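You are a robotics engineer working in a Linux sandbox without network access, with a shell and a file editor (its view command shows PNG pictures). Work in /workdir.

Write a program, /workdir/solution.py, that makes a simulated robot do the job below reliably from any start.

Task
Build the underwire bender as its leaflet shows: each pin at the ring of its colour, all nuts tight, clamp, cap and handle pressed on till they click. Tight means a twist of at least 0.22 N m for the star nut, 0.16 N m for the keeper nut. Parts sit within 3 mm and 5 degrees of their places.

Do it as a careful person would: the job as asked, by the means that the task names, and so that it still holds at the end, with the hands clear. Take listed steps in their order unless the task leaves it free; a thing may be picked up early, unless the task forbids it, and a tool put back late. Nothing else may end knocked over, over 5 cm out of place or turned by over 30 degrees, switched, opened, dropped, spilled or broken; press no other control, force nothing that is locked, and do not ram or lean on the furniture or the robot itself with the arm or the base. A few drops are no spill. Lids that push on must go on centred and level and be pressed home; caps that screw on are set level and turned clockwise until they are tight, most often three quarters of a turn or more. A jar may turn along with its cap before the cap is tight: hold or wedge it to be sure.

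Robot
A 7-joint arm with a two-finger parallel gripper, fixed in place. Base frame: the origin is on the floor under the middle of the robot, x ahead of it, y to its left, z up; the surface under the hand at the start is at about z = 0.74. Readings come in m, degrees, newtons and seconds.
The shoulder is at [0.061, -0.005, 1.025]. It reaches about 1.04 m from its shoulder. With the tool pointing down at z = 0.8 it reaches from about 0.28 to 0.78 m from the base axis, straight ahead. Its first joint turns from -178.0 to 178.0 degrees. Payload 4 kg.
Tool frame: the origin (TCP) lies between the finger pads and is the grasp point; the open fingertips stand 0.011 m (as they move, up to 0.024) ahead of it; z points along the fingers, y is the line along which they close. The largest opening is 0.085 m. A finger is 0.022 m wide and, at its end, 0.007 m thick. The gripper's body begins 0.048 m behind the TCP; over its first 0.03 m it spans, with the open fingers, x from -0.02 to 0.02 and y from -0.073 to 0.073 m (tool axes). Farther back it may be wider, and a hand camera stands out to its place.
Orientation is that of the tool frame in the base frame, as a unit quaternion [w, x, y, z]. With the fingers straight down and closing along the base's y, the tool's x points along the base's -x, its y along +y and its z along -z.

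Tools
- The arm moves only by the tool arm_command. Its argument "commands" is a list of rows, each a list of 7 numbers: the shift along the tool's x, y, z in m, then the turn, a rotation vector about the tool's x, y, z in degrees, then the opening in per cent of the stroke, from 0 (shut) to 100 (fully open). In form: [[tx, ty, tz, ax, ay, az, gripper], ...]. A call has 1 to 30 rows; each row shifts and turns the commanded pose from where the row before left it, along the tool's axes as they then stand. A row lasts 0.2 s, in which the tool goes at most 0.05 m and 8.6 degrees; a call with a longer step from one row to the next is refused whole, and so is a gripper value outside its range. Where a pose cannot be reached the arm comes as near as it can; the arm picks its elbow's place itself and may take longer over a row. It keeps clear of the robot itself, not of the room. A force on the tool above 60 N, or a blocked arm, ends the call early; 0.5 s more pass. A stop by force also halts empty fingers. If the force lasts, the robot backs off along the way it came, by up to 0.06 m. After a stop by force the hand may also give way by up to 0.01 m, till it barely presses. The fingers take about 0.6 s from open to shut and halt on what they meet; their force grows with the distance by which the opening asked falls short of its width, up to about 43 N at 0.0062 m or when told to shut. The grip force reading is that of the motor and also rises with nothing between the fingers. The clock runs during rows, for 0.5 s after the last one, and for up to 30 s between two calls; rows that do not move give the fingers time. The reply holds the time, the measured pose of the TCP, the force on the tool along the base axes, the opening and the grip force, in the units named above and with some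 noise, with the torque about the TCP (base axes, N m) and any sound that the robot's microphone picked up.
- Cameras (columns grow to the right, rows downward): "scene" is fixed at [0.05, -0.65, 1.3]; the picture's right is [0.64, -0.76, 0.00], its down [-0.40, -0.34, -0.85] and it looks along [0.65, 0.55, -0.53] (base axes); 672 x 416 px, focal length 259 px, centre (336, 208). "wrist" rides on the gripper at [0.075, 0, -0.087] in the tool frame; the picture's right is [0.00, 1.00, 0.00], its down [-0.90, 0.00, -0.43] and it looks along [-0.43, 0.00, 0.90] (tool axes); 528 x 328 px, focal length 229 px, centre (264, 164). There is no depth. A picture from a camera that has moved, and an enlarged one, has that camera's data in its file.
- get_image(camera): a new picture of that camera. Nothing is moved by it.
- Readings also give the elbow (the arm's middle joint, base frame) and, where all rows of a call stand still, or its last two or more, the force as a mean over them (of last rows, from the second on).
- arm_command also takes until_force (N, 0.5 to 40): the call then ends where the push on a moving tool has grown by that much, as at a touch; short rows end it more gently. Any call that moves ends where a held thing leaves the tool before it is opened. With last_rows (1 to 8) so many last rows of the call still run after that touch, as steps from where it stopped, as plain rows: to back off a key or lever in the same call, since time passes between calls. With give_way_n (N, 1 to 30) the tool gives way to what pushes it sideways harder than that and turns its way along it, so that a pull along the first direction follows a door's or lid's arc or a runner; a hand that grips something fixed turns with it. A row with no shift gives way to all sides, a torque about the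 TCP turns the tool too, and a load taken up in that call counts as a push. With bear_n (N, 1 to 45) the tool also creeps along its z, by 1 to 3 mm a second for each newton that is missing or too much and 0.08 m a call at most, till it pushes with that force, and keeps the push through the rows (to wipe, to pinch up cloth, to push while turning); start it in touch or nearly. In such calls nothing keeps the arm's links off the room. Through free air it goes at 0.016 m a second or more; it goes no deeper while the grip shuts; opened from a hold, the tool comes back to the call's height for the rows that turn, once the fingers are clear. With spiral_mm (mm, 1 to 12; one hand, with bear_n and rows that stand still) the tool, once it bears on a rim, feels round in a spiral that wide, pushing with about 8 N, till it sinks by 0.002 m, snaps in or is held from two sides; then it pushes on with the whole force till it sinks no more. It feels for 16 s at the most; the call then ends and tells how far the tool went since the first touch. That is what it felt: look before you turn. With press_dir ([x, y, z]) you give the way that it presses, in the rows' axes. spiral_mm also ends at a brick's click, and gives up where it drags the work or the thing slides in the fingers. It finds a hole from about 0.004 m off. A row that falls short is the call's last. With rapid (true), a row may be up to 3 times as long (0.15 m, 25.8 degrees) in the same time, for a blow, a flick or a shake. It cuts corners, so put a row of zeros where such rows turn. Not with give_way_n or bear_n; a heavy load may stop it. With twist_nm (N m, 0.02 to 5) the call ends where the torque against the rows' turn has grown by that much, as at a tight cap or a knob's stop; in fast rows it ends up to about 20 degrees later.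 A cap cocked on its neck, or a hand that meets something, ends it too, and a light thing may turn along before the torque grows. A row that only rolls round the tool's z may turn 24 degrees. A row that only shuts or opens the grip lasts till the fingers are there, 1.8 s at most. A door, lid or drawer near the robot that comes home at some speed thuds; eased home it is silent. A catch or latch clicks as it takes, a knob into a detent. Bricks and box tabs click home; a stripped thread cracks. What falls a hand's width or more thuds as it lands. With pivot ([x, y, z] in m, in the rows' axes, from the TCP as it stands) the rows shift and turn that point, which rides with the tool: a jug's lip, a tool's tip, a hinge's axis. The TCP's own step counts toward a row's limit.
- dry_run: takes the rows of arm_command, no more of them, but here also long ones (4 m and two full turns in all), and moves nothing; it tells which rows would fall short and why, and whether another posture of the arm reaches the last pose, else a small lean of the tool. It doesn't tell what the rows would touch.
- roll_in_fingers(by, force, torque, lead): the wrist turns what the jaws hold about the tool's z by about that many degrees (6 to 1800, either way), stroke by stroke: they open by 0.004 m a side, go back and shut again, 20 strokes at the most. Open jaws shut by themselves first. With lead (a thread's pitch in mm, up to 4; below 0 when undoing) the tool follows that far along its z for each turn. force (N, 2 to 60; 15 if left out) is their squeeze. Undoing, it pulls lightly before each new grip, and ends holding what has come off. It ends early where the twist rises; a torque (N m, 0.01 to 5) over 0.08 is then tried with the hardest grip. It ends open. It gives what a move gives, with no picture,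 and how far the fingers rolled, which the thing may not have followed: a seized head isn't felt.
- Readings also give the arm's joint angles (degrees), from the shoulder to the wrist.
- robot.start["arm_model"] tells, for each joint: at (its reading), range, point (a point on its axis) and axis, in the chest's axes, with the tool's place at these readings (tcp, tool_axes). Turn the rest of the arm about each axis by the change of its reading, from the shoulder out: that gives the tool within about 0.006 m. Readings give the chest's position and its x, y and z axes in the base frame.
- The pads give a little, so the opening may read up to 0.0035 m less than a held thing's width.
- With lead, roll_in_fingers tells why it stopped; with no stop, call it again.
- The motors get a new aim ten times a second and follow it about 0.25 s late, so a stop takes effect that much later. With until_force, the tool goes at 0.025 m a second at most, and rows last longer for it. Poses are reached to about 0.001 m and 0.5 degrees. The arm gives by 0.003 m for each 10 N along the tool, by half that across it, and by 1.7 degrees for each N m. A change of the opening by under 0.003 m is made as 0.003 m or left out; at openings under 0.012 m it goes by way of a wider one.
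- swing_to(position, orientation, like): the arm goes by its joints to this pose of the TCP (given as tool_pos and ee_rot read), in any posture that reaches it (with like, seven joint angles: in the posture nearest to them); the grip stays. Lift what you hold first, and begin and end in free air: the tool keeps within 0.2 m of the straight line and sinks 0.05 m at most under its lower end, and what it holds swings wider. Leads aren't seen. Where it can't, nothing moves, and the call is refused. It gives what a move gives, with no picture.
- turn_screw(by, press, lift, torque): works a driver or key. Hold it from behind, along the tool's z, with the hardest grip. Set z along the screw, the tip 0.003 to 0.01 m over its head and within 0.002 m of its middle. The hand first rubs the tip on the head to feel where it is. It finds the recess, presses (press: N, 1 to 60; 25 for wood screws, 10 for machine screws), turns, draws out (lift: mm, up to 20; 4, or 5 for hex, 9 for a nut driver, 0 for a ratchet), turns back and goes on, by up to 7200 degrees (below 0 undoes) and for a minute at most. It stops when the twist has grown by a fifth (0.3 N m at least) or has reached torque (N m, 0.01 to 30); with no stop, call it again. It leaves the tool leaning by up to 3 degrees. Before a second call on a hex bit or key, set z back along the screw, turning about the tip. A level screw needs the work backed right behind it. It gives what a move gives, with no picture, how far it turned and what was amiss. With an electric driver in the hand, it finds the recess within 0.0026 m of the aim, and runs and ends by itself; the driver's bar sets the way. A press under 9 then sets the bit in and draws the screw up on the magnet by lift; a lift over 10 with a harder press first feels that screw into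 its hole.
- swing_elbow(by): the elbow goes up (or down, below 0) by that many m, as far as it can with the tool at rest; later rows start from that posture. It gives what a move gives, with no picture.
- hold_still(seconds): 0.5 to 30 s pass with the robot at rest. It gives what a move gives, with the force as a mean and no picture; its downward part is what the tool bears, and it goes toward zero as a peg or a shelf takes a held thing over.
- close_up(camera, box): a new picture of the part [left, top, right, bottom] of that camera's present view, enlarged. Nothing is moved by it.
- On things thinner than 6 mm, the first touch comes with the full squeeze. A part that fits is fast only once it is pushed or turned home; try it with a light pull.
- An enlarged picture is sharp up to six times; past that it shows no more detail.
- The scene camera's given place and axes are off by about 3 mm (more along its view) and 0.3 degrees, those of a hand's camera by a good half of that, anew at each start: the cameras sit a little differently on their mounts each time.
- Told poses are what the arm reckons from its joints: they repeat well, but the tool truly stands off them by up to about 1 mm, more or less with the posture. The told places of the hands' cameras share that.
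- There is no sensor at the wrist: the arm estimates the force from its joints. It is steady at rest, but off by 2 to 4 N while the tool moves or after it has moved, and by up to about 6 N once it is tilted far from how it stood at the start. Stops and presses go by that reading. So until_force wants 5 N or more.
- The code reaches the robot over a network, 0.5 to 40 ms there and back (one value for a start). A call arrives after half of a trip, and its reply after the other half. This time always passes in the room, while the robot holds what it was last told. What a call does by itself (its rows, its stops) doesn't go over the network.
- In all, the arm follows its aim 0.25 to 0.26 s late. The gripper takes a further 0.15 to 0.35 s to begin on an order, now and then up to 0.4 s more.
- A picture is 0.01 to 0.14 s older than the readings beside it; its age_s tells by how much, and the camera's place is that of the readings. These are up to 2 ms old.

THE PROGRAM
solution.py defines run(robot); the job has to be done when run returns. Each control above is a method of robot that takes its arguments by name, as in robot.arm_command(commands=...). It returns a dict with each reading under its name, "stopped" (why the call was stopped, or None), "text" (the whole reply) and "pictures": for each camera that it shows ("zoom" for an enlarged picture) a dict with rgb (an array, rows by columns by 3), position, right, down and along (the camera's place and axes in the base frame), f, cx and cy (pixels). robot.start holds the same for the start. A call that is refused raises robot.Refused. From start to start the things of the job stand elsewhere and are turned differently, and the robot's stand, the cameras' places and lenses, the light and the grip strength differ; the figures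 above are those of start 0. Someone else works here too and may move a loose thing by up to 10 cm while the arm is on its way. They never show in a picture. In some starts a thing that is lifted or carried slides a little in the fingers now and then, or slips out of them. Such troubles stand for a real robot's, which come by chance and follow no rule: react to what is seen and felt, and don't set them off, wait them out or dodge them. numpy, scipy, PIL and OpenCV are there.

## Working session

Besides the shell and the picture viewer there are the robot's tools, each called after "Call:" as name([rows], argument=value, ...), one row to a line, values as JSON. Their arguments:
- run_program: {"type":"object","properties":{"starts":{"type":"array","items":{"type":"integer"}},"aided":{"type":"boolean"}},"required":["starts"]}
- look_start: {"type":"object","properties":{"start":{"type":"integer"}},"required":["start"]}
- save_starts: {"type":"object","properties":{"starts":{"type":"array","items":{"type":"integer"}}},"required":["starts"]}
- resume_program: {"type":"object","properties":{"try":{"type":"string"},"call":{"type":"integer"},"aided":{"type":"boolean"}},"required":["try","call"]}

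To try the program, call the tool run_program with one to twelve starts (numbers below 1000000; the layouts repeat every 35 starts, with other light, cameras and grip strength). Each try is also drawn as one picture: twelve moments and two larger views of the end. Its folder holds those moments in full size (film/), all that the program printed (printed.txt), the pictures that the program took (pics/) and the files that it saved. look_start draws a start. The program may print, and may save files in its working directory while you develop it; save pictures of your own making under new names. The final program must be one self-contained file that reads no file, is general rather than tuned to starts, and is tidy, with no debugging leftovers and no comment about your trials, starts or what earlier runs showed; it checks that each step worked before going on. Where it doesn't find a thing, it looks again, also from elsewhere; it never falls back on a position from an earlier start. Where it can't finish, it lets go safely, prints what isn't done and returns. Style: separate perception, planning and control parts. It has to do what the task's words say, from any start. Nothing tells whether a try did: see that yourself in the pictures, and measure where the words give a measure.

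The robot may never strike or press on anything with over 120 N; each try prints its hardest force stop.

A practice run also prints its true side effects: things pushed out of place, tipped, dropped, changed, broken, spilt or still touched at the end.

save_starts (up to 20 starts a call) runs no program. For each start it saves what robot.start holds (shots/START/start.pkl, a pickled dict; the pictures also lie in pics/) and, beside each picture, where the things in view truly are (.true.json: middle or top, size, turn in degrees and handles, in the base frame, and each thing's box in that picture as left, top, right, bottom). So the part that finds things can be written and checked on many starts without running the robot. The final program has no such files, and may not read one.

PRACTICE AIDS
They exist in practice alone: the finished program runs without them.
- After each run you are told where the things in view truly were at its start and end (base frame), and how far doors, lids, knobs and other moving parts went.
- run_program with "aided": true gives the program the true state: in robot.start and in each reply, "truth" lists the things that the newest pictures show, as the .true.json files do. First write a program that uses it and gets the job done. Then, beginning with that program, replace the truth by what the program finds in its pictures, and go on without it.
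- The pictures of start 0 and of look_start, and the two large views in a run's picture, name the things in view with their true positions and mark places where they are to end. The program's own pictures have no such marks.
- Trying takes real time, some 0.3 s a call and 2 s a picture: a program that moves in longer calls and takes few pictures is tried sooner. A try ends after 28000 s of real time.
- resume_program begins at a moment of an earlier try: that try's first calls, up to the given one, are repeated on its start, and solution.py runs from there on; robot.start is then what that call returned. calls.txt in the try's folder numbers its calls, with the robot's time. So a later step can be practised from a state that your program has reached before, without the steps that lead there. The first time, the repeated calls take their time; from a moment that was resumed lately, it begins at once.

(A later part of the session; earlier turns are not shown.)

```bash
cd /workdir && ls -la . src exp runs | head -100 && wc -l src/*.py dev.py && cat src/a_head.py src/b_kit.py
```

```text
.:
total 52
drwxr-xr-x  9 agent agent 4096 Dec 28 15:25 .
drwxr-xr-x 22 root  root  4096 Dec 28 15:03 ..
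-rw-r--r--  1 agent agent 3705 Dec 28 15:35 dev.py
drwxr-xr-x  2 agent agent 4096 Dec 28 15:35 exp
-rw-r--r--  1 agent agent  779 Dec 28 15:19 lay.py
-rw-r--r--  1 agent agent  640 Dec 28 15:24 mont.py
drwxr-xr-x  2 agent agent 4096 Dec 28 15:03 pics
drwxr-xr-x  9 agent agent 4096 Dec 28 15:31 runs
drwxr-xr-x 37 agent agent 4096 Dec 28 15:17 shots
-rw-r--r--  1 agent agent 3809 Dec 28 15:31 solution.py
drwxr-xr-x  2 agent agent 4096 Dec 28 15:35 src
drwxr-xr-x  3 agent agent 4096 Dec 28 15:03 start0
drwxr-xr-x  2 agent agent 4096 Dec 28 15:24 v

exp:
total 56
drwxr-xr-x 2 agent agent 4096 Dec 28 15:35 .
drwxr-xr-x 9 agent agent 4096 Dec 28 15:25 ..
-rw-r--r-- 1 agent agent 2657 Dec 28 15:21 base0.py
-rw-r--r-- 1 agent agent  965 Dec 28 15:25 m1.py
-rw-r--r-- 1 agent agent 1396 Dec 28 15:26 m2.py
-rw-r--r-- 1 agent agent 2776 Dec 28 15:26 m3.py
-rw-r--r-- 1 agent agent 3863 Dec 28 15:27 m4.py
-rw-r--r-- 1 agent agent 1416 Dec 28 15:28 m5.py
-rw-r--r-- 1 agent agent  821 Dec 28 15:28 m6.py
-rw-r--r-- 1 agent agent  530 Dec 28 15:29 m7.py
-rw-r--r-- 1 agent agent  975 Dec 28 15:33 m8.py
-rw-r--r-- 1 agent agent 2520 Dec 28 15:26 plate0.pkl
-rw-r--r-- 1 agent agent 3009 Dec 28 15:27 plate1.pkl
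-rw-r--r-- 1 agent agent  634 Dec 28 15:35 t1.py

runs:
total 36
drwxr-xr-x 9 agent agent 4096 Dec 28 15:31 .
drwxr-xr-x 9 agent agent 4096 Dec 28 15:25 ..
drwxr-xr-x 3 agent agent 4096 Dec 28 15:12 002_start1
drwxr-xr-x 4 agent agent 4096 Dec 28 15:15 003_start0
drwxr-xr-x 4 agent agent 4096 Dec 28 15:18 005_start0
drwxr-xr-x 4 agent agent 4096 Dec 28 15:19 006_start0
drwxr-xr-x 4 agent agent 4096 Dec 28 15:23 007_start0
drwxr-xr-x 4 agent agent 4096 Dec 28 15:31 008_start0
drwxr-xr-x 4 agent agent 4096 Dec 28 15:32 009_start0

src:
total 56
drwxr-xr-x 2 agent agent  4096 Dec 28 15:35 .
drwxr-xr-x 9 agent agent  4096 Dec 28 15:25 ..
-rw-r--r-- 1 agent agent  8427 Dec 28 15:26 a_head.py
-rw-r--r-- 1 agent agent  4530 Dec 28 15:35 b_kit.py
-rw-r--r-- 1 agent agent 12630 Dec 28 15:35 c_vision.py
-rw-r--r-- 1 agent agent  3374 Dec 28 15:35 e_plan.py
-rw-r--r-- 1 agent agent  4851 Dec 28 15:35 g_control.py
  209 src/a_head.py
   88 src/b_kit.py
  254 src/c_vision.py
   61 src/e_plan.py
  102 src/g_control.py
   63 dev.py
  777 total
"""Builds the underwire bender from its kit, in the order of its leaflet.

Sections: geometry, models of the kit, perception, planning, control, the job.
Lengths are in metres (the kit's drawings in millimetres), angles in degrees.
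"""
import itertools
from dataclasses import dataclass, field
from functools import cached_property

import cv2
import numpy as np
from scipy import ndimage
from scipy.spatial.transform import Rotation

MM = 1e-3
UP = np.array([0.0, 0.0, 1.0])


class Trouble(Exception):
    """A step did not work; it may be tried again."""


# ======================================================================== geometry

def turn(axis, degrees):
    """Rotation matrix about a unit axis, given as a vector or as 'x', 'y' or 'z'."""
    if isinstance(axis, str):
        axis = np.eye(3)["xyz".index(axis)]
    return cv2.Rodrigues(np.radians(degrees) * np.asarray(axis, float))[0]


def frame(position=(0.0, 0.0, 0.0), rotation=None):
    pose = np.eye(4)
    pose[:3, 3] = position
    if rotation is not None:
        pose[:3, :3] = rotation
    return pose


def flat(x, y, z, yaw=0.0):
    return frame((x, y, z), turn("z", yaw))


def inverse(pose):
    return frame(-pose[:3, :3].T @ pose[:3, 3], pose[:3, :3].T)


def carry(pose, points):
    return np.asarray(points) @ pose[:3, :3].T + pose[:3, 3]


def shifted(pose, shift):
    return frame(pose[:3, 3] + shift, pose[:3, :3])


def nudged(pose, step, pivot):
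    """The pose shifted by step[:3] and turned by the vector step[3:] (radians) about a point."""
    rotation = cv2.Rodrigues(np.asarray(step[3:], float))[0]
    return frame(pivot + rotation @ (pose[:3, 3] - pivot) + step[:3], rotation @ pose[:3, :3])


def yaw_of(pose):
    return np.degrees(np.arctan2(pose[1, 0], pose[0, 0]))


def lean_of(pose):
    return np.degrees(np.arccos(np.clip(pose[2, 2], -1.0, 1.0)))


def wrapped(degrees):
    return (degrees + 180.0) % 360.0 - 180.0


def unit(vectors):
    return vectors / (np.linalg.norm(vectors, axis=-1, keepdims=True) + 1e-12)


def gap_between(a, b):
    """Distance and angle between two poses."""
    angle = Rotation.from_matrix(a[:3, :3].T @ b[:3, :3]).magnitude()
    return np.linalg.norm(a[:3, 3] - b[:3, 3]), np.degrees(angle)


def arc(x, y, radius, start=0.0, end=360.0, count=48):
    angles = np.radians(np.linspace(start, end, count + 1))
    return np.stack([x + radius * np.cos(angles), y + radius * np.sin(angles)], 1)


def rounded_hull(centres, radius):
    points = np.vstack([arc(x, y, radius) for x, y in centres]).astype(np.float32)
    hull = cv2.convexHull(points)[:, 0].astype(float)
    return np.vstack([hull, hull[:1]])


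def along(line, z, step):
    """Evenly spaced points and tangents on a level polyline."""
    lengths = np.linalg.norm(np.diff(line, axis=0), axis=1)
    run = np.concatenate([[0.0], np.cumsum(lengths)])
    count = max(int(run[-1] / step), 12)
    at = (np.arange(count) + 0.5) * run[-1] / count
    piece = np.searchsorted(run, at) - 1
    tangents = unit(np.diff(line, axis=0))[piece]
    points = line[piece] + tangents * (at - run[piece])[:, None]
    return np.column_stack([points, np.full(count, z)]), np.column_stack([tangents, np.zeros(count)])


class Turned:
    """A solid of revolution about an upright axis; profiles are (radius, height) in mm, bottom up."""

    def __init__(self, outer, bore=None, at=(0.0, 0.0), rims=None):
        self.outer = np.array(outer, float) * MM
        self.bore = None if bore is None else np.array(bore, float) * MM
        self.at = np.array(at, float) * MM
        self.rims = np.array(list(outer) + list(bore or []) if rims is None else rims, float) * MM
        reach = self.outer[:, 0].max()
        self.box = np.array([[*(self.at - reach), self.outer[0, 1]], [*(self.at + reach), self.outer[-1, 1]]])

    def contains(self, points, skin):
        radius = np.hypot(points[..., 0] - self.at[0], points[..., 1] - self.at[1])
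        z = points[..., 2]
        inside = (z > self.outer[0, 1] + skin) & (z < self.outer[-1, 1] - skin)
        inside &= radius < np.interp(z, self.outer[:, 1], self.outer[:, 0]) - skin
        if self.bore is not None:
            inside &= radius > np.interp(z, self.bore[:, 1], self.bore[:, 0], left=-1.0, right=-1.0) + skin
        return inside

    def edges(self, eye, step):
        found = [along(arc(*self.at, radius), z, step) for radius, z in self.rims]
        toward = eye[:2] - self.at
        bearing = np.arctan2(toward[1], toward[0])
        for (r0, z0), (r1, z1) in zip(self.outer[:-1], self.outer[1:]):
            if z1 - z0 < 2.0 * MM:
                continue
            slope = (r1 - r0) / (z1 - z0)
            cosine = (r0 + slope * (eye[2] - z0)) / (np.linalg.norm(toward) + 1e-9)
            if abs(cosine) > 0.95:
                continue
            count = max(int((z1 - z0) / step), 1)
            z = z0 + (np.arange(count) + 0.5) / count * (z1 - z0)
            for side in (-1.0, 1.0):
                angle = bearing + side * np.arccos(cosine)
                out = np.array([np.cos(angle), np.sin(angle)])
                points = np.column_stack([self.at + np.outer(r0 + slope * (z - z0), out), z])
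                found.append((points, np.tile(unit(np.append(slope * out, 1.0)), (count, 1))))
        return found


class Slab:
    """A flat solid: a closed outline with holes (closed lines) between two heights, in mm."""
    GRAIN = 0.1 * MM

    def __init__(self, outline, low, high, holes=(), marks=()):
        self.lines = [np.array(line, float) * MM for line in (outline, *holes)]
        self.marks = [np.array(line, float) * MM for line in marks]
        self.low, self.high = low * MM, high * MM
        self.box = np.array([[*self.lines[0].min(0), self.low], [*self.lines[0].max(0), self.high]])
        self.corner = self.box[0, :2] - 2 * self.GRAIN

    @cached_property
    def depth(self):
        size = np.ceil((self.box[1, :2] - self.corner) / self.GRAIN).astype(int) + 3
        mask = np.zeros(size[::-1], np.uint8)
        for index, line in enumerate(self.lines):
            cv2.fillPoly(mask, [np.round((line - self.corner) / self.GRAIN).astype(np.int32)], int(index == 0))
        return (cv2.distanceTransform(mask, cv2.DIST_L2, 3) - 1.0) * self.GRAIN

    def contains(self, points, skin):
        cell = np.round((points[..., :2] - self.corner) / self.GRAIN).astype(int)
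        depth = self.depth[np.clip(cell[..., 1], 0, self.depth.shape[0] - 1),
                           np.clip(cell[..., 0], 0, self.depth.shape[1] - 1)]
        return (depth > skin) & (points[..., 2] > self.low + skin) & (points[..., 2] < self.high - skin)

    def edges(self, eye, step):
        found = [along(line, z, step) for line in self.lines for z in (self.low, self.high)]
        return found + [along(line, self.high, step) for line in self.marks]


class Shape:
    """A rigid thing made of solids, in its own frame (z up, origin under its axis)."""

    def __init__(self, *solids):
        self.solids = solids
        corners = np.vstack([solid.box for solid in solids])
        self.box = np.array([corners.min(0), corners.max(0)])
        self.middle = self.box.mean(0)
        self.size = self.box[1] - self.box[0]

    def blocks(self, points, eye, skin=0.12 * MM):
        """Which of the points this shape hides from the eye."""
        hidden = np.zeros(len(points), bool)
        rays = eye - points
        rays = np.where(np.abs(rays) < 1e-9, 1e-9, rays)
        for solid in self.solids:
            ends = (solid.box[:, None] - points) / rays
            near, far = np.maximum(ends.min(0).max(1), 0.0), np.minimum(ends.max(0).min(1), 1.0)
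            crossing = np.flatnonzero((near < far) & ~hidden)
            if len(crossing):
                share = near[crossing, None] + np.outer((far - near)[crossing], np.linspace(0.0, 1.0, 40) ** 1.5)
                probes = points[crossing, None] + share[..., None] * rays[crossing, None]
                hidden[crossing] = solid.contains(probes, skin).any(1)
        return hidden

    def edges(self, eye, step):
        """Points and tangents of the edges and outlines that show from the eye."""
        found = [piece for solid in self.solids for piece in solid.edges(eye, step)]
        points, tangents = np.vstack([p for p, _ in found]), np.vstack([t for _, t in found])
        shown = ~self.blocks(points, eye)
        return points[shown], tangents[shown]


# ======================================================================== the kit and the hand

def closed(*pieces):
    line = np.vstack(pieces)
    return np.vstack([line, line[:1]])


def rectangle(x0, x1, y0, y1):
    return closed([(x1, y1), (x0, y1), (x0, y0), (x1, y0)])


def block(x0, x1, y0, y1, z0, z1):
    return Slab(rectangle(x0, x1, y0, y1), z0, z1)


def peg(radius, low, high, at=(0.0, 0.0)):
    return Turned([(radius, low), (radius, high - 1.5), (radius - 1.0, high)], at=at,
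                  rims=[(radius, low), (radius - 1.0, high)])


# The base plate's frame: origin on its top at the centre post, x toward the lock hole, y toward the leaflet.
PLATE_THICKNESS = 16.0 * MM
STOP_HOLES = [(78.0 * np.cos(a), 78.0 * np.sin(a)) for a in np.radians([45.0, 70.0, 95.0, 120.0, 145.0])]
LOCK_HOLE = (97.0, 0.0)
STUDS = [(-124.0, -39.0), (-74.0, -39.0), (-99.0, -65.0)]
ROLLER_PEG, HANDLE_PEG, CLAMP_PEG = (63.0, 0.0), (131.0, 0.0), (-6.0, -36.0)
RING_RADIUS = 11.0
SQUARE_HOLE = rectangle(-6.8, 6.8, -6.8, 6.8)
KEEPER_HOLES = [(25.0, 0.0), (-25.0, 0.0), (0.0, -26.0)]

PLATE = Shape(
    Slab(rounded_hull([(104, 88), (-134, 88), (-134, -76), (104, -76)], 8.0), -16.0, 0.0,
         marks=[arc(*hole, 3.9) for hole in (*STOP_HOLES, LOCK_HOLE)] + [arc(*LOCK_HOLE, RING_RADIUS)]),
    Turned([(7.7, 0.0), (7.7, 8.0)], at=(72.3, 0.0)),
    Turned([(9.7, 0.0), (9.7, 18.0)]), block(-6.5, 6.5, -6.5, 6.5, 18.0, 36.6), peg(5.0, 36.6, 50.0),
    *[Turned([(8.0, 0.0), (8.0, 17.0)], at=stud) for stud in STUDS],
    *[peg(4.0, 17.0, top, stud) for stud, top in zip(STUDS, (47.0, 47.0, 41.0))])

ROLLER = Shape(Turned([(12.0, 0.0), (12.0, 13.4), (11.4, 14.0)], [(4.3, 0.0), (4.3, 13.2), (5.1, 14.0)]))
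STOP_PIN = Shape(Turned([(3.5, 0.0), (3.5, 7.0)]), Turned([(8.0, 7.0), (8.0, 33.5), (6.8, 35.0)]))
SHAPES = {
    "thrust washer": Shape(Turned([(19.0, 0.0), (19.0, 7.4), (18.4, 8.0)], [(10.3, 0.0), (10.3, 7.2), (11.1, 8.0)])),
    "bending arm": Shape(
        Slab(closed(arc(0.0, 0.0, 19.0, 43.2, 316.8), arc(131.5, 0.0, 13.0, -90.0, 90.0, 12)), 0.0, 9.0,
             [arc(0.0, 0.0, 10.3), arc(*LOCK_HOLE, 4.2)]),
        peg(4.0, 9.0, 33.5, ROLLER_PEG), peg(5.0, 9.0, 31.0, HANDLE_PEG)),
    "black lock pin": Shape(Turned([(4.0, 0.0), (4.0, 30.0)]), Turned([(8.0, 30.0), (8.0, 51.8), (6.8, 53.0)])),
    "wire former": Shape(
        Slab(closed(arc(0.0, 0.0, 50.0, -122.0, 122.0, 64)), 0.0, 10.0, [SQUARE_HOLE]),
        Slab(arc(0.0, 0.0, 16.0), 10.0, 22.0, [SQUARE_HOLE]), peg(3.0, 10.0, 21.0, CLAMP_PEG)),
    "star nut": Shape(Turned([(11.0, 0.0), (11.0, 7.0)], [(5.3, 0.0), (5.3, 7.0)]),
                      Turned([(16.3, 7.0), (16.3, 18.0)], [(5.3, 7.0), (5.3, 18.0)])),
    "bending roller": ROLLER,
    "wire clamp": Shape(Turned([(9.0, 0.0), (9.0, 14.4), (7.5, 16.0)])),
    "arm handle": Shape(Turned([(11.0, 0.0), (11.0, 21.0), (12.6, 35.0), (12.8, 48.0), (10.8, 57.7), (4.8, 62.0)],
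                               rims=[(11.0, 0.0), (11.0, 21.0), (4.8, 62.0)])),
    "roller cap": Shape(Turned([(8.0, 0.0), (8.0, 11.5), (6.5, 13.0)])),
    "guide roller": ROLLER,
    "keeper plate": Shape(Slab(rounded_hull(KEEPER_HOLES, 10.0), 0.0, 8.0, [arc(*hole, 4.3) for hole in KEEPER_HOLES])),
    "keeper nut": Shape(Turned([(7.7, 0.0), (7.7, 6.0)], [(4.3, 0.0), (4.3, 6.0)]),
                        Turned([(11.5, 6.0), (11.5, 18.0)], [(4.3, 6.0), (4.3, 18.0)])),
    "red stop pin": STOP_PIN,
    "green stop pin": STOP_PIN,
}

STROKE = 0.085
PAD_HALF_WIDTH = 0.011
MOUNT = frame((0.075, 0.0, -0.087), turn("z", 90.0) @ turn("x", -25.48))


def fingertip(opening):
    """How far the fingertips stand ahead of the TCP; their linkage swings on an arc."""
    return np.sqrt(0.0575 ** 2 - (opening / 2.0 - 0.0057) ** 2) - 0.033


def finger_boxes(opening):
    """Pads, their carriers and their links as (x0, x1, y0, y1, z0, z1) in mm, in the tool frame."""
    half, tip = opening / 2.0 / MM, fingertip(opening) / MM
    one = [(-11.0, 11.0, half, half + 7.0, tip - 38.0, tip), (-8.0, 8.0, half + 6.0, half + 13.5, tip - 45.0, tip - 5.0),
           (-20.0, 20.0, half, half + 17.0, tip - 50.0, tip - 37.0), (-20.0, 20.0, half, half + 33.0, -48.0, tip - 43.0)]
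    return one + [(x0, x1, -y1, -y0, z0, z1) for x0, x1, y0, y1, z0, z1 in one]


BODY_BOXES = [(-20.0, 20.0, -73.0, 73.0, -80.0, -48.0), (-42.0, 42.0, -42.0, 42.0, -320.0, -72.0),
              (42.0, 100.0, -26.0, 26.0, -122.0, -72.0), (42.0, 92.0, -50.0, 50.0, -168.0, -122.0),
              (-62.0, -42.0, -22.0, 22.0, -118.0, -70.0)]
```

```bash
cd /workdir && cat src/c_vision.py
```

```text
# ======================================================================== perception

class View:
    """A picture with the pose of its camera (x right, y down, z along the view)."""

    def __init__(self, picture, tool, mount, opening):
        axes = np.column_stack([picture["right"], picture["down"], picture["along"]])
        self.tool = frame(tool[:3, 3], Rotation.from_matrix(axes).as_matrix() @ MOUNT[:3, :3].T)
        self.pose, self.opening = self.tool @ mount, opening
        self.f, self.centre = picture["f"], np.array([picture["cx"], picture["cy"]]) - 0.5
        self.rgb = np.asarray(picture["rgb"], np.float32)
        self.size = np.array(self.rgb.shape[1::-1])
        self.tone = cv2.GaussianBlur(np.sqrt(self.rgb + 8.0), (0, 0), 0.8)
        self.screens = [(Shape(*[block(*box) for box in finger_boxes(opening) + BODY_BOXES[:1]]), self.tool)]

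    @property
    def eye(self):
        return self.pose[:3, 3]

    def project(self, points, pose=None):
        local = carry(inverse(self.pose if pose is None else pose), points)
        return self.centre + self.f * local[..., :2] / np.maximum(local[..., 2:], 1e-3)

    def rays(self, pixels):
        pixels = np.asarray(pixels, float)
        local = np.concatenate([(pixels - self.centre) / self.f, np.ones_like(pixels[..., :1])], -1)
        return local @ self.pose[:3, :3].T

    def on_level(self, pixels, z):
        rays = self.rays(pixels)
        return self.eye + rays * ((z - self.eye[2]) / rays[..., 2:])

    def pixel_size(self, point):
        return max((point - self.eye) @ self.pose[:3, 2], 0.02) / self.f

    def shows(self, points, border=3.0):
        """Which points lie in the picture and are not behind a known screen such as a finger."""
        pixels = self.project(points)
        shown = ((pixels > border) & (pixels < self.size - 1 - border)).all(-1)
        for shape, pose in self.screens:
            back = inverse(pose)
            shown[shown] = ~shape.blocks(carry(back, points[shown]), carry(back, self.eye))
        return shown

    @cached_property
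    def clear(self):
        """1 where the picture shows the room, 0 where it shows the hand."""
        mask = np.ones(self.size[::-1], np.float32)
        for box in finger_boxes(self.opening) + BODY_BOXES[:1]:
            corners = np.array(list(itertools.product(box[:2], box[2:4], box[4:]))) * MM
            pixels = np.clip(self.project(carry(self.tool, corners)), -8000, 8000).astype(np.int32)
            cv2.fillConvexPoly(mask, cv2.convexHull(pixels), 0.0)
        return cv2.erode(mask, np.ones((7, 7), np.uint8))


def grain_of(tone):
    """Edge direction at each pixel as cosine and sine of twice its angle, scaled by its clearness."""
    gx = cv2.Sobel(tone, cv2.CV_32F, 1, 0, scale=0.125)
    gy = cv2.Sobel(tone, cv2.CV_32F, 0, 1, scale=0.125)
    total = np.ones((1, 3), np.float32)
    xx, yy, xy = (cv2.transform(product, total) for product in (gx * gx, gy * gy, gx * gy))
    return np.dstack([xx - yy, 2.0 * xy]) / (xx + yy + 0.04)[..., None]


def sample(image, pixels):
    """Interpolated values of an image at an array of pixel positions."""
    pixels = np.asarray(pixels, np.float32)
    count, width = pixels.size // 2, 1024
    grid = np.zeros((-(-count // width) * width, 2), np.float32)
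    grid[:count] = pixels.reshape(-1, 2)
    values = cv2.remap(image, grid.reshape(-1, width, 2), None, cv2.INTER_LINEAR, borderMode=cv2.BORDER_REPLICATE)
    return values.reshape(len(grid), -1)[:count].reshape(pixels.shape[:-1] + image.shape[2:])


def visible_edges(view, shape, pose, spacing=4.0):
    """Edge points and tangents of a shape, in its own frame, that a view shows."""
    step = spacing * view.pixel_size(carry(pose, shape.middle))
    points, tangents = shape.edges(carry(inverse(pose), view.eye), step)
    shown = view.shows(carry(pose, points))
    return points[shown], tangents[shown]


def image_normals(view, points, tangents):
    pixels = view.project(points)
    ahead = unit(view.project(points + 0.1 * MM * tangents) - pixels)
    return pixels, np.stack([-ahead[..., 1], ahead[..., 0]], -1)


def edge_peaks(view, pixels, normals, reach):
    """Offsets (px) and strengths (0 to 1) of the picture's edges along each normal."""
    offsets = np.arange(-np.ceil(reach) - 2.0, np.ceil(reach) + 2.5)
    sideways = np.stack([normals[:, 1], -normals[:, 0]], 1)
    line = pixels[:, None] + offsets[None, :, None] * normals[:, None]
    tone = sum(sample(view.tone, line + side * sideways[:, None]) for side in (-1.5, 0.0, 1.5)) / 3.0
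    slope = np.linalg.norm(tone[:, 2:] - tone[:, :-2], axis=2) / 2.0
    before, here, after = slope[:, :-2], slope[:, 1:-1], slope[:, 2:]
    peak = (here >= before) & (here > after)
    fine = np.where(peak, 0.5 * (before - after) / np.minimum(before - 2.0 * here + after, -1e-6), 0.0)
    return offsets[2:-2] + fine, peak * here ** 2 / (here ** 2 + 0.15 ** 2)


def pull_of_edges(offsets, strengths, moved, width):
    """For each sample: how far the nearby edges pull it, and how much that counts."""
    apart = offsets - moved[:, None]
    weights = strengths * np.exp(-0.5 * (apart / width) ** 2)
    total = weights.sum(1)
    return (weights * apart).sum(1) / (total + 1e-9), total / (total + 0.25)


def settle(matches, spread, offset, widths):
    """Linear fit of sample motions to edges. matches: (jacobian, offsets, strengths) per view."""
    step = np.zeros(len(spread))
    for width in widths:
        system, side = np.diag(1.0 / spread ** 2), -(offset + step) / spread ** 2
        for jacobian, offsets, strengths in matches:
            pull, weight = pull_of_edges(offsets, strengths, jacobian @ step, width)
            weighted = jacobian.T * (weight / max(width, 1.0) ** 2 / 4.0)
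            system, side = system + weighted @ jacobian, side + weighted @ pull
        step = step + np.linalg.solve(system, side)
    return step


def motion_jacobian(view, points, normals, pivot):
    """Motion of each point along its image normal for a shift and a turn about the pivot."""
    local = carry(inverse(view.pose), points)
    slope = np.column_stack([normals, -(normals * local[:, :2]).sum(1) / local[:, 2]]) * (view.f / local[:, 2:])
    slope = slope @ view.pose[:3, :3].T
    return np.hstack([slope, np.cross(points - pivot, slope)])


def edge_support(views, shape, pose):
    """Share of the shape's edges that the pictures confirm."""
    support = []
    for view in views:
        points, tangents = visible_edges(view, shape, pose)
        if len(points):
            pixels, normals = image_normals(view, carry(pose, points), tangents @ pose[:3, :3].T)
            offsets, strengths = edge_peaks(view, pixels, normals, 3.0)
            support.append((strengths * np.exp(-0.5 * (offsets / 1.2) ** 2)).max(1))
    return float(np.concatenate(support).mean()) if support else 0.0


def align(views, shape, pose, freedom, reach=6.0, pivot=None):
    """Moves a pose until the shape's edges lie on those of the pictures.

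    freedom: rows of (shift, turn vector), each as long as that motion is uncertain.
    """
    freedom = np.asarray(freedom, float)
    moved = np.zeros(len(freedom))
    for width in (reach, max(reach / 2.5, 1.5), 1.2):
        centre = carry(pose, shape.middle) if pivot is None else pivot
        matches = []
        for view in views:
            points, tangents = visible_edges(view, shape, pose)
            if len(points) > 5:
                points = carry(pose, points)
                pixels, normals = image_normals(view, points, tangents @ pose[:3, :3].T)
                jacobian = motion_jacobian(view, points, normals, centre) @ freedom.T
                matches.append((jacobian, *edge_peaks(view, pixels, normals, 2.5 * width + 1.0)))
        step = settle(matches, np.ones(len(freedom)), moved, np.geomspace(width, max(width / 2.0, 0.8), 8))
        pose, moved = nudged(pose, step @ freedom, centre), moved + step
    return pose


def freedoms(shifts=(), turns=()):
    """Rows for align: shift vectors in m and turn vectors in degrees."""
    return [[*s, 0.0, 0.0, 0.0] for s in shifts] + [[0.0, 0.0, 0.0, *np.radians(t)] for t in turns]


class Chart:
    """A level map of the bench: its frame lies on the bench top, columns run along x, rows along y."""

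    def __init__(self, origin, low, high, cell):
        self.origin, self.low, self.cell = origin, np.array(low, float), cell
        self.size = tuple(int(count) for count in (np.array(high) - low) / cell)

    def cells(self, points):
        return (carry(inverse(self.origin), points)[..., :2] - self.low) / self.cell

    def points(self, cells, level=0.0):
        places = self.low + np.asarray(cells) * self.cell
        return carry(self.origin, np.concatenate([places, np.full_like(places[..., :1], level)], -1))

    def lay(self, view, image, level):
        """An image of a view, drawn on the plane at that height over the bench."""
        plane = np.array([[self.cell, 0, self.low[0]], [0, self.cell, self.low[1]], [0, 0, level], [0, 0, 1]])
        lens = np.array([[view.f, 0, view.centre[0]], [0, view.f, view.centre[1]], [0, 0, 1]])
        homography = lens @ (inverse(view.pose) @ self.origin)[:3] @ plane
        return cv2.warpPerspective(image, homography, self.size, flags=cv2.INTER_LINEAR | cv2.WARP_INVERSE_MAP)

    def trust(self, view, level):
        """How much a view tells about each cell: most where it looks straight down at it."""
        rows, columns = np.indices(view.clear.shape, np.float32)
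        steepness = np.clip(-unit(view.rays(np.dstack([columns, rows])))[..., 2], 0.0, 1.0)
        weight = (view.clear * np.clip(steepness - 0.55, 0.0, 1.0) ** 2).astype(np.float32)
        weight[:2] = weight[-2:] = weight[:, :2] = weight[:, -2:] = 0.0
        return cv2.erode(self.lay(view, weight, level), np.ones((3, 3), np.uint8))

    def grain(self, views, level):
        """Edge directions that the views agree on at that height."""
        total, weights = 0.0, 0.004
        for view in views:
            weight = self.trust(view, level)[..., None]
            total, weights = total + weight * grain_of(self.lay(view, view.tone, level)), weights + weight
        return cv2.GaussianBlur(total / weights, (0, 0), 0.8)


def stencil(points, tangents, cell):
    """Edge points (about the origin) drawn as a filter that answers to matching edge directions."""
    half = int(np.abs(points[:, :2]).max() / cell) + 2
    image = np.zeros((2 * half + 1, 2 * half + 1, 2), np.float32)
    angle = 2.0 * np.arctan2(tangents[:, 1], tangents[:, 0])
    column, row = np.round(points[:, :2] / cell + half).astype(int).T
    np.add.at(image, (row, column), -np.column_stack([np.cos(angle), np.sin(angle)]) / len(points))
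    return image


def answer(image, kernel):
    return cv2.transform(np.dstack([cv2.filter2D(image[..., k], -1, kernel[..., k], borderType=cv2.BORDER_CONSTANT)
                                    for k in range(2)]), np.ones((1, 2), np.float32))


def peaks(score, count, apart):
    """Cells (column, row) of the highest local maxima."""
    top = (score == cv2.dilate(score, np.ones((2 * apart + 1, 2 * apart + 1), np.uint8))) & (score > 0.0)
    rows, columns = np.nonzero(top)
    order = np.argsort(-score[rows, columns])[:count]
    return list(zip(columns[order], rows[order]))


def on_bench(spread, turn_spread=0.0, rise=0.0):
    return freedoms([(spread, 0, 0), (0, spread, 0)] + [(0, 0, rise)] * (rise > 0), [(0, 0, turn_spread)] * (turn_spread > 0))


def find_plate(view, bench_z):
    """The base plate's pose in a wide picture of the bench, with the share of its edges that were seen."""
    middle = view.on_level(view.size * (0.5, 0.35), bench_z)
    chart = Chart(flat(*middle[:2], bench_z), (-0.55, -0.55), (0.55, 0.55), 3.0 * MM)
    grain = cv2.GaussianBlur(chart.grain([view], PLATE_THICKNESS), (0, 0), 0.8)
    points, tangents = PLATE.edges(10.0 * UP, 1.5 * MM)
    top = np.abs(points[:, 2]) < MM
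    guesses = []
    for yaw in range(0, 360, 3):
        rotation = turn("z", yaw)
        score = answer(grain, stencil(points[top] @ rotation.T, tangents[top] @ rotation.T, chart.cell))
        guesses += [(score[row, column], column, row, yaw) for column, row in peaks(score, 2, 15)]
    fits = []
    for _, column, row, yaw in sorted(guesses, reverse=True)[:12]:
        pose = flat(*chart.points((column, row), PLATE_THICKNESS), yaw)
        pose = align([view], PLATE, pose, on_bench(6 * MM, 3.0, 4 * MM), 4.0)
        fits.append((edge_support([view], PLATE, pose), pose))
    return max(fits, key=lambda fit: fit[0], default=(0.0, None))
```

```bash
cd /workdir && cat src/e_plan.py src/g_control.py dev.py lay.py mont.py exp/base0.py
```

```text
# ======================================================================== planning

def tool_rotation(azimuth, tilt=0.0, roll=0.0):
    """Fingers down with the camera toward the azimuth; a positive tilt leans the fingers that way."""
    return turn("z", azimuth) @ turn("y", -tilt) @ turn("x", 180.0 + roll)


def tool_angles(pose):
    azimuth, pitch, roll = Rotation.from_matrix(pose[:3, :3] @ turn("x", 180.0)).as_euler("ZYX", degrees=True)
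    return np.array([azimuth, -pitch, roll])


class Reach:
    """The arm's kinematics in its elbow-up posture."""

    def __init__(self, start):
        chest = frame(start["chest position"], np.array(start["chest axes"]).T)
        points = carry(chest, start["arm_model"]["point"])
        self.shoulder = np.array([*points[0, :2], points[1, 2]])
        self.upper, self.fore = np.linalg.norm(points[3] - points[1]), np.linalg.norm(points[5] - points[3])
        self.hand = np.linalg.norm(carry(chest, start["arm_model"]["tcp"]) - points[5])

    def bearing(self, point):
        return np.degrees(np.arctan2(point[1] - self.shoulder[1], point[0] - self.shoulder[0]))

    def radius(self, point):
        return np.linalg.norm(np.asarray(point)[..., :2] - self.shoulder[:2], axis=-1)

    def joints(self, poses):
        """Joint angles for an array of tool poses; the elbow's is negative where they are too far."""
        poses = np.asarray(poses)
        wrist = poses[:, :3, 3] - self.hand * poses[:, :3, 2] - self.shoulder
        span, a, b = np.linalg.norm(wrist, axis=1), self.upper, self.fore
        base = np.arctan2(wrist[:, 1], wrist[:, 0])
        elbow = np.arccos(np.clip((span ** 2 - a * a - b * b) / (2 * a * b), -1.0, 1.0))
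        shoulder = np.arccos(wrist[:, 2] / span) - np.arctan2(b * np.sin(elbow), a + b * np.cos(elbow))
        forearm = Rotation.from_euler("ZY", np.column_stack([base, shoulder + elbow])).as_matrix()
        rest = forearm.transpose(0, 2, 1) @ poses[:, :3, :3] @ turn("z", 180.0)
        return np.degrees(np.column_stack([
            base, shoulder, 0.0 * base, np.where(span < a + b, elbow, -1.0), -np.arctan2(rest[:, 1, 2], rest[:, 0, 2]),
            np.arccos(np.clip(rest[:, 2, 2], -1.0, 1.0)), -np.arctan2(rest[:, 2, 1], -rest[:, 2, 0])]))

    def slack(self, poses):
        """Degrees left to the nearest joint limit or singular posture."""
        q = self.joints(poses)
        return np.min([170.0 - np.abs(q[:, 0]), q[:, 3] - 14.0, 141.0 - q[:, 3], 130.0 - np.abs(q[:, 4]),
                       q[:, 5] - 12.0, 114.0 - q[:, 5], 166.0 - np.abs(q[:, 6])], axis=0)

    def blend(self, start, goal, lead=0.0):
        """Poses along a straight line; the wrist turns the way that stays inside its range."""
        ends = [tool_angles(pose) for pose in (start, goal)]
        bearings = [self.bearing(pose[:3, 3]) for pose in (start, goal)]
        for angles, bearing in zip(ends, bearings):
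            angles[0] = bearing + wrapped(angles[0] - bearing)
        count = int(max(np.linalg.norm(goal[:3, 3] - start[:3, 3]) / 0.02, np.linalg.norm(ends[1] - ends[0]) / 4.0)) + 1
        shares = np.arange(1, count + 1) / count
        turned = shares + lead * shares * (1.0 - shares)
        return [frame(start[:3, 3] + s * (goal[:3, 3] - start[:3, 3]), tool_rotation(*(ends[0] + t * (ends[1] - ends[0]))))
                for s, t in zip(shares, turned)]


# ======================================================================== control

class Arm:
    """The robot's controls, in terms of tool poses in the base frame."""
    ROW_SHIFT, ROW_TURN, ROWS = 0.045, 8.2, 30

    def __init__(self, robot):
        self.robot = robot
        self.mount = MOUNT
        self.opening = STROKE
        self.sounds = []
        self._read(robot.start)
        self.aim = self.pose
        picture = robot.start["pictures"]["wrist"]
        self.focal, self.frame_size = picture["f"], np.array(picture["rgb"].shape[1::-1], float)

    def _read(self, reply):
        w, x, y, z = reply["ee_rot"]
        self.pose = frame(reply["tool_pos"], Rotation.from_quat([x, y, z, w]).as_matrix())
        self.width, self.force = reply["grip_width"], np.array(reply["force"])
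        self.joints, self.stopped, self.reply = reply["joint angles"], reply["stopped"], reply

    def call(self, control, **arguments):
        try:
            reply = getattr(self.robot, control)(**arguments)
        except self.robot.Refused as refusal:
            raise Trouble(f"{control} was refused: {refusal}") from refusal
        if "tool_pos" in reply:
            self._read(reply)
        return reply

    def _row(self, shift=(0.0, 0.0, 0.0), rotation=(0.0, 0.0, 0.0)):
        return [float(value) for value in (*shift, *rotation, 100.0 * self.opening / STROKE)]

    def _rows(self, waypoints, pace):
        """Rows through the waypoints, with the pose that each leads to; short hops are joined."""
        rows, at = [], self.aim
        for index, goal in enumerate(waypoints):
            if len(waypoints) > index + 1 and self._on_the_way(at, goal, waypoints[index + 1], pace):
                continue
            distance, angle = gap_between(at, goal)
            count = max(int(np.ceil(max(distance / pace, angle / self.ROW_TURN))), 1)
            shift = (goal[:3, 3] - at[:3, 3]) / count
            rotation = Rotation.from_matrix(at[:3, :3].T @ goal[:3, :3]).as_rotvec() / count
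            for _ in range(count):
                row = self._row(at[:3, :3].T @ shift, np.degrees(rotation))
                at = frame(at[:3, 3] + shift, at[:3, :3] @ cv2.Rodrigues(rotation)[0])
                rows.append((row, at))
        return rows

    def _on_the_way(self, at, via, goal, pace):
        distance, angle = gap_between(at, goal)
        detour = gap_between(at, via)[0] + gap_between(via, goal)[0] - distance
        return distance < pace and angle < self.ROW_TURN and detour < 0.1 * MM

    def follow(self, waypoints, rest=3, pace=ROW_SHIFT, **options):
        """Moves through the waypoints and rests; tells whether it came to the end of them."""
        rows = self._rows(waypoints, pace)
        rows += [(self._row(), rows[-1][1] if rows else self.aim)] * rest
        for first in range(0, len(rows), self.ROWS):
            batch = rows[first:first + self.ROWS]
            self.call("arm_command", commands=[row for row, _ in batch], **options)
            self.aim = batch[-1][1]
            if self.stopped:
                self.aim = self.pose
                return False
        return True

    def glide(self, waypoints, rest=3):
        """A move through free air, after which the reckoned aim is trimmed to the readings."""
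        if not self.follow(waypoints, rest):
            raise Trouble(f"a free move was stopped: {self.stopped}")
        distance, angle = gap_between(self.aim, self.pose)
        if rest and (distance > 1.2 * MM or angle > 0.8):
            self.aim = self.pose

    def swing(self, pose, joints):
        x, y, z, w = Rotation.from_matrix(pose[:3, :3]).as_quat()
        self.call("swing_to", position=[float(v) for v in pose[:3, 3]], orientation=[float(v) for v in (w, x, y, z)],
                  like=[float(v) for v in joints])
        self.aim = self.pose

    def grip(self, opening):
        self.opening = float(np.clip(opening, 0.0, STROKE))
        self.call("arm_command", commands=[self._row()])

    def look(self, point=None, span=None):
        """A wrist picture; with a point and a span (m), enlarged to show that much around it."""
        zoom, size = 1.0, self.frame_size
        if span is not None:
            local = carry(inverse(self.pose @ self.mount), point)
            zoom = float(np.clip(size[1] * local[2] / (self.focal * span), 1.0, 6.0))
        if zoom > 1.1:
            half = size / zoom / 2.0
            middle = np.clip(size / 2.0 + self.focal * local[:2] / local[2], half, size - half)
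            box = [float(value) for value in (*(middle - half), *(middle + half))]
            picture = self.call("close_up", camera="wrist", box=box)["pictures"]["zoom"]
        else:
            picture = self.call("get_image", camera="wrist")["pictures"]["wrist"]
        return View(picture, self.pose, self.mount, self.width)

import glob, json, pickle, sys, time
from PIL import Image
def _load():
    return '\n'.join(open(f).read() for f in sorted(glob.glob('/workdir/src/[a-z]_*.py')))
exec(compile(_load(),'src','exec'),globals())
def pic(path):
    if path.endswith('.png'): path=path[:-4]
    d=json.load(open(path+'.json')); d['rgb']=np.array(Image.open(path+'.png').convert('RGB')); return d
def toolpose(d):
    q=d['ee_rot']; return frame(d['tool_pos'],Rotation.from_quat([*q[1:],q[0]]).as_matrix())
def draw(view,items,scale=1,crop=None):
    im=cv2.resize(view.rgb.astype(np.uint8),None,fx=scale,fy=scale,interpolation=cv2.INTER_CUBIC)
    for k,(shape,pose) in enumerate(items):
        p,t=visible_edges(view,shape,pose,5.0/scale)
        for u in view.project(carry(pose,p)):
            x,y=np.round((u+0.5)*scale-0.5).astype(int)
            im[max(y,0):y+1,max(x,0):x+1]=[(0,255,0),(255,0,255),(0,255,255)][k%3]
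    return im
def sheet(ims,out,cols=3):
    h=max(i.shape[0] for i in ims); w=max(i.shape[1] for i in ims)
    W=np.zeros((h*((len(ims)+cols-1)//cols),w*cols,3),np.uint8)
    for k,i in enumerate(ims): W[(k//cols)*h:(k//cols)*h+i.shape[0],(k%cols)*w:(k%cols)*w+i.shape[1]]=i
    Image.fromarray(W).save(out)
def ortho(view,pose,z,x0,x1,y0,y1,s,grid=10):
    xs=np.arange(x0,x1,1/s); ys=np.arange(y1,y0,-1/s)
    X,Y=np.meshgrid(xs,ys)
    P=carry(pose,np.dstack([X,Y,np.full_like(X,z)])*MM)
    im=sample(view.rgb,view.project(P)).clip(0,255).astype(np.uint8).copy()
    if grid:
        for x in range(int(np.ceil(x0/grid))*grid,int(x1),grid):
            c=int(round((x-x0)*s)); im[::4,c]=(0,255,255); cv2.putText(im,str(x),(c+1,10),0,0.35,(255,255,0))
        for y in range(int(np.ceil(y0/grid+1e-6))*grid,int(y1),grid):
            c=int(round((y1-y)*s)); im[c,::4]=(0,255,255); cv2.putText(im,str(y),(1,c-1),0,0.35,(255,255,0))
    return im
def raw_edges(shape,eye,step):
    found=[p for s in shape.solids for p in s.edges(eye,step)]
    return np.vstack([p for p,_ in found]),np.vstack([t for _,t in found])
def parfit(groups,build,P,sig,poses,psig=(1e-3,1e-3,1e-3,5e-3,5e-3,5e-3),widths=(6,4,3,2,1.5,1.2,1.2),common=(3e-3,3e-3,3e-3,0,0,0.03)):
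    """groups: lists of views that share a pose; P params (mm); sig dict of free ones"""
    names=list(sig); P=dict(P); poses=list(poses); n=len(names); G=len(groups)
    spread=np.array([sig[k] for k in names]+list(psig)*G+[max(c,1e-9) for c in common]); moved=np.zeros(len(spread))
    for w in widths:
        shape=build(P); alts=[build({**P,k:P[k]+1e-4}) for k in names]; M=[]
        for g,views in enumerate(groups):
            pose=poses[g]
            for v in views:
                eye=carry(inverse(pose),v.eye); step=3.01*v.pixel_size(carry(pose,shape.middle))
                p,t=raw_edges(shape,eye,step); ok=~shape.blocks(p,eye)&v.shows(carry(pose,p))
                if ok.sum()<5: continue
                W=carry(pose,p[ok]); px,nr=image_normals(v,W,t[ok]@pose[:3,:3].T)
                Jm=motion_jacobian(v,W,nr,pose[:3,3]); J=np.zeros((ok.sum(),len(spread)))
                J[:,n+6*g:n+6*g+6]=Jm; J[:,-6:]=Jm
                for i,a in enumerate(alts):
                    q,_=raw_edges(a,eye,step)
                    if q.shape==p.shape: J[:,i]=(((q-p)[ok]@pose[:3,:3].T)*Jm[:,:3]).sum(1)/1e-4
                M.append((J,*edge_peaks(v,px,nr,2.5*w+1)))
        st=settle(M,spread,moved,np.geomspace(w,max(w/1.5,0.8),5)); moved+=st
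        for i,k in enumerate(names): P[k]+=st[i]
        poses=[nudged(poses[g],st[n+6*g:n+6*g+6]+st[-6:],poses[g][:3,3]) for g in range(G)]
    print({k:round(float(P[k]),2) for k in names})
    return P,poses

def view_of(d,mount=MOUNT): return View(d,toolpose(d),mount,d['grip_width'])
import json,collections,numpy as np
def truth(i):
    T={}
    for c in ['scene','wrist']:
        for t in json.load(open(f'shots/{i}/pics/000_{c}.true.json'))['things']:
            T[(t['name'],tuple(t['centre']))]=t
    return list(T.values())
if __name__=='__main__':
    D=collections.defaultdict(list)
    for i in range(35):
        for t in truth(i): D[t['name']].append((i,t))
    for n,L in list(D.items())[14:]:
        print(n,len(L),L[0])
    for n in ['bending arm','wire former','arm handle','green stop pin','red stop pin','black lock pin']:
        print(n,' '.join(f"{i}:({t['centre'][0]:.2f},{t['centre'][1]:.2f},{t['yaw']:.0f}{',T%d'%t['tilt'] if t['tilt'] and n!='arm handle' else ''}{',UP' if not t['tilt'] and n=='arm handle' else ''})" for i,t in D[n]))
import sys
from PIL import Image, ImageDraw
def mont(files,out,cols=4,scale=1.0):
    ims=[Image.open(f).convert('RGB') for f in files]
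    w,h=int(max(i.width for i in ims)*scale),int(max(i.height for i in ims)*scale)
    W=Image.new('RGB',(w*cols,h*((len(ims)+cols-1)//cols)))
    for k,(im,f) in enumerate(zip(ims,files)):
        im=im.resize((int(im.width*scale),int(im.height*scale)),Image.LANCZOS)
        ImageDraw.Draw(im).text((3,3),f.split('/')[-1][:-4],fill=(255,0,255))
        W.paste(im,((k%cols)*w,(k//cols)*h))
    W.save(out)
if __name__=='__main__':
    mont(sys.argv[4:],sys.argv[1],int(sys.argv[2]),float(sys.argv[3]))
import numpy as np, json, time
from PIL import Image
from scipy.spatial.transform import Rotation as Rot
def Rq(q): return Rot.from_quat([q[1],q[2],q[3],q[0]]).as_matrix()
def qR(R):
    q=Rot.from_matrix(R).as_quat(); return [float(q[3]),float(q[0]),float(q[1]),float(q[2])]
def rz(d): return Rot.from_euler('z',d,degrees=True).as_matrix()
def ry(d): return Rot.from_euler('y',d,degrees=True).as_matrix()
def rx(d): return Rot.from_euler('x',d,degrees=True).as_matrix()
def tool(az,tilt=0): return rz(az)@ry(-tilt)@rx(180)
class Arm:
    def __init__(s,robot):
        s.r=robot; s.g=100; s.last=robot.start; s.pic=robot.start['pictures']['wrist']
        s.cp=s.R.T@(s.pic['position']-s.p); s.cR=s.R.T@np.array([s.pic['right'],s.pic['down'],s.pic['along']]).T
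    @property
    def p(s): return np.array(s.last['tool_pos'])
    @property
    def R(s): return Rq(s.last['ee_rot'])
    def rows(s,p,R):
        p=np.array(p,float)
        rv=Rot.from_matrix(s.R.T@R).as_rotvec()
        n=int(max(1,np.ceil(np.linalg.norm(p-s.p)/0.045),np.ceil(np.degrees(np.linalg.norm(rv))/8)))
        rows=[];Rc=s.R
        for i in range(n):
            rows.append([float(x) for x in list(Rc.T@((p-s.p)/n))+list(np.degrees(rv/n))+[s.g]])
            Rc=Rc@Rot.from_rotvec(rv/n).as_matrix()
        return rows
    def go(s,p,R,**kw):
        s.last=r=s.r.arm_command(commands=s.rows(p,R),**kw)
        print('go err',np.round((s.p-p)*1e3,1),np.round(np.degrees(Rot.from_matrix(R.T@s.R).as_rotvec()),2),r['joint angles'],r['stopped'],r['force'],r['time'])
        return r
    def swing(s,p,R,like=None):
        s.last=r=s.r.swing_to(position=[float(x) for x in p],orientation=qR(R),**({'like':like} if like else {}))
        print('swing err',np.round((s.p-p)*1e3,1),np.round(np.degrees(Rot.from_matrix(R.T@s.R).as_rotvec()),2),r['joint angles'],r['stopped'],r['time'])
    def grip(s,g):
        s.g=g; s.last=r=s.r.arm_command(commands=[[0,0,0,0,0,0,g]]); print('grip',g,r['grip_width'],r['grasp_force'],r['time'])
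    def look(s,P,z,name):
        c=s.cR.T@(s.R.T@(np.array(P)-s.p)-s.cp)
        u=264+228.6*c[0]/c[2]; v=164+228.6*c[1]/c[2]
        w,h=264/z,164/z
        u=np.clip(u,w,528-w); v=np.clip(v,h,328-h)
        r=s.r.close_up(camera='wrist',box=[float(x) for x in (u-w,v-h,u+w,v+h)]) if z>1 else s.r.get_image(camera='wrist')
        pic=r['pictures']['zoom' if z>1 else 'wrist']
        d={k:(np.array(v).tolist()) for k,v in pic.items() if k!='rgb'}
        d.update({k:s.last[k] for k in ('tool_pos','ee_rot','grip_width','joint angles')})
        Image.fromarray(pic['rgb']).save(name+'.png'); json.dump(d,open(name+'.json','w'))
        return r
```

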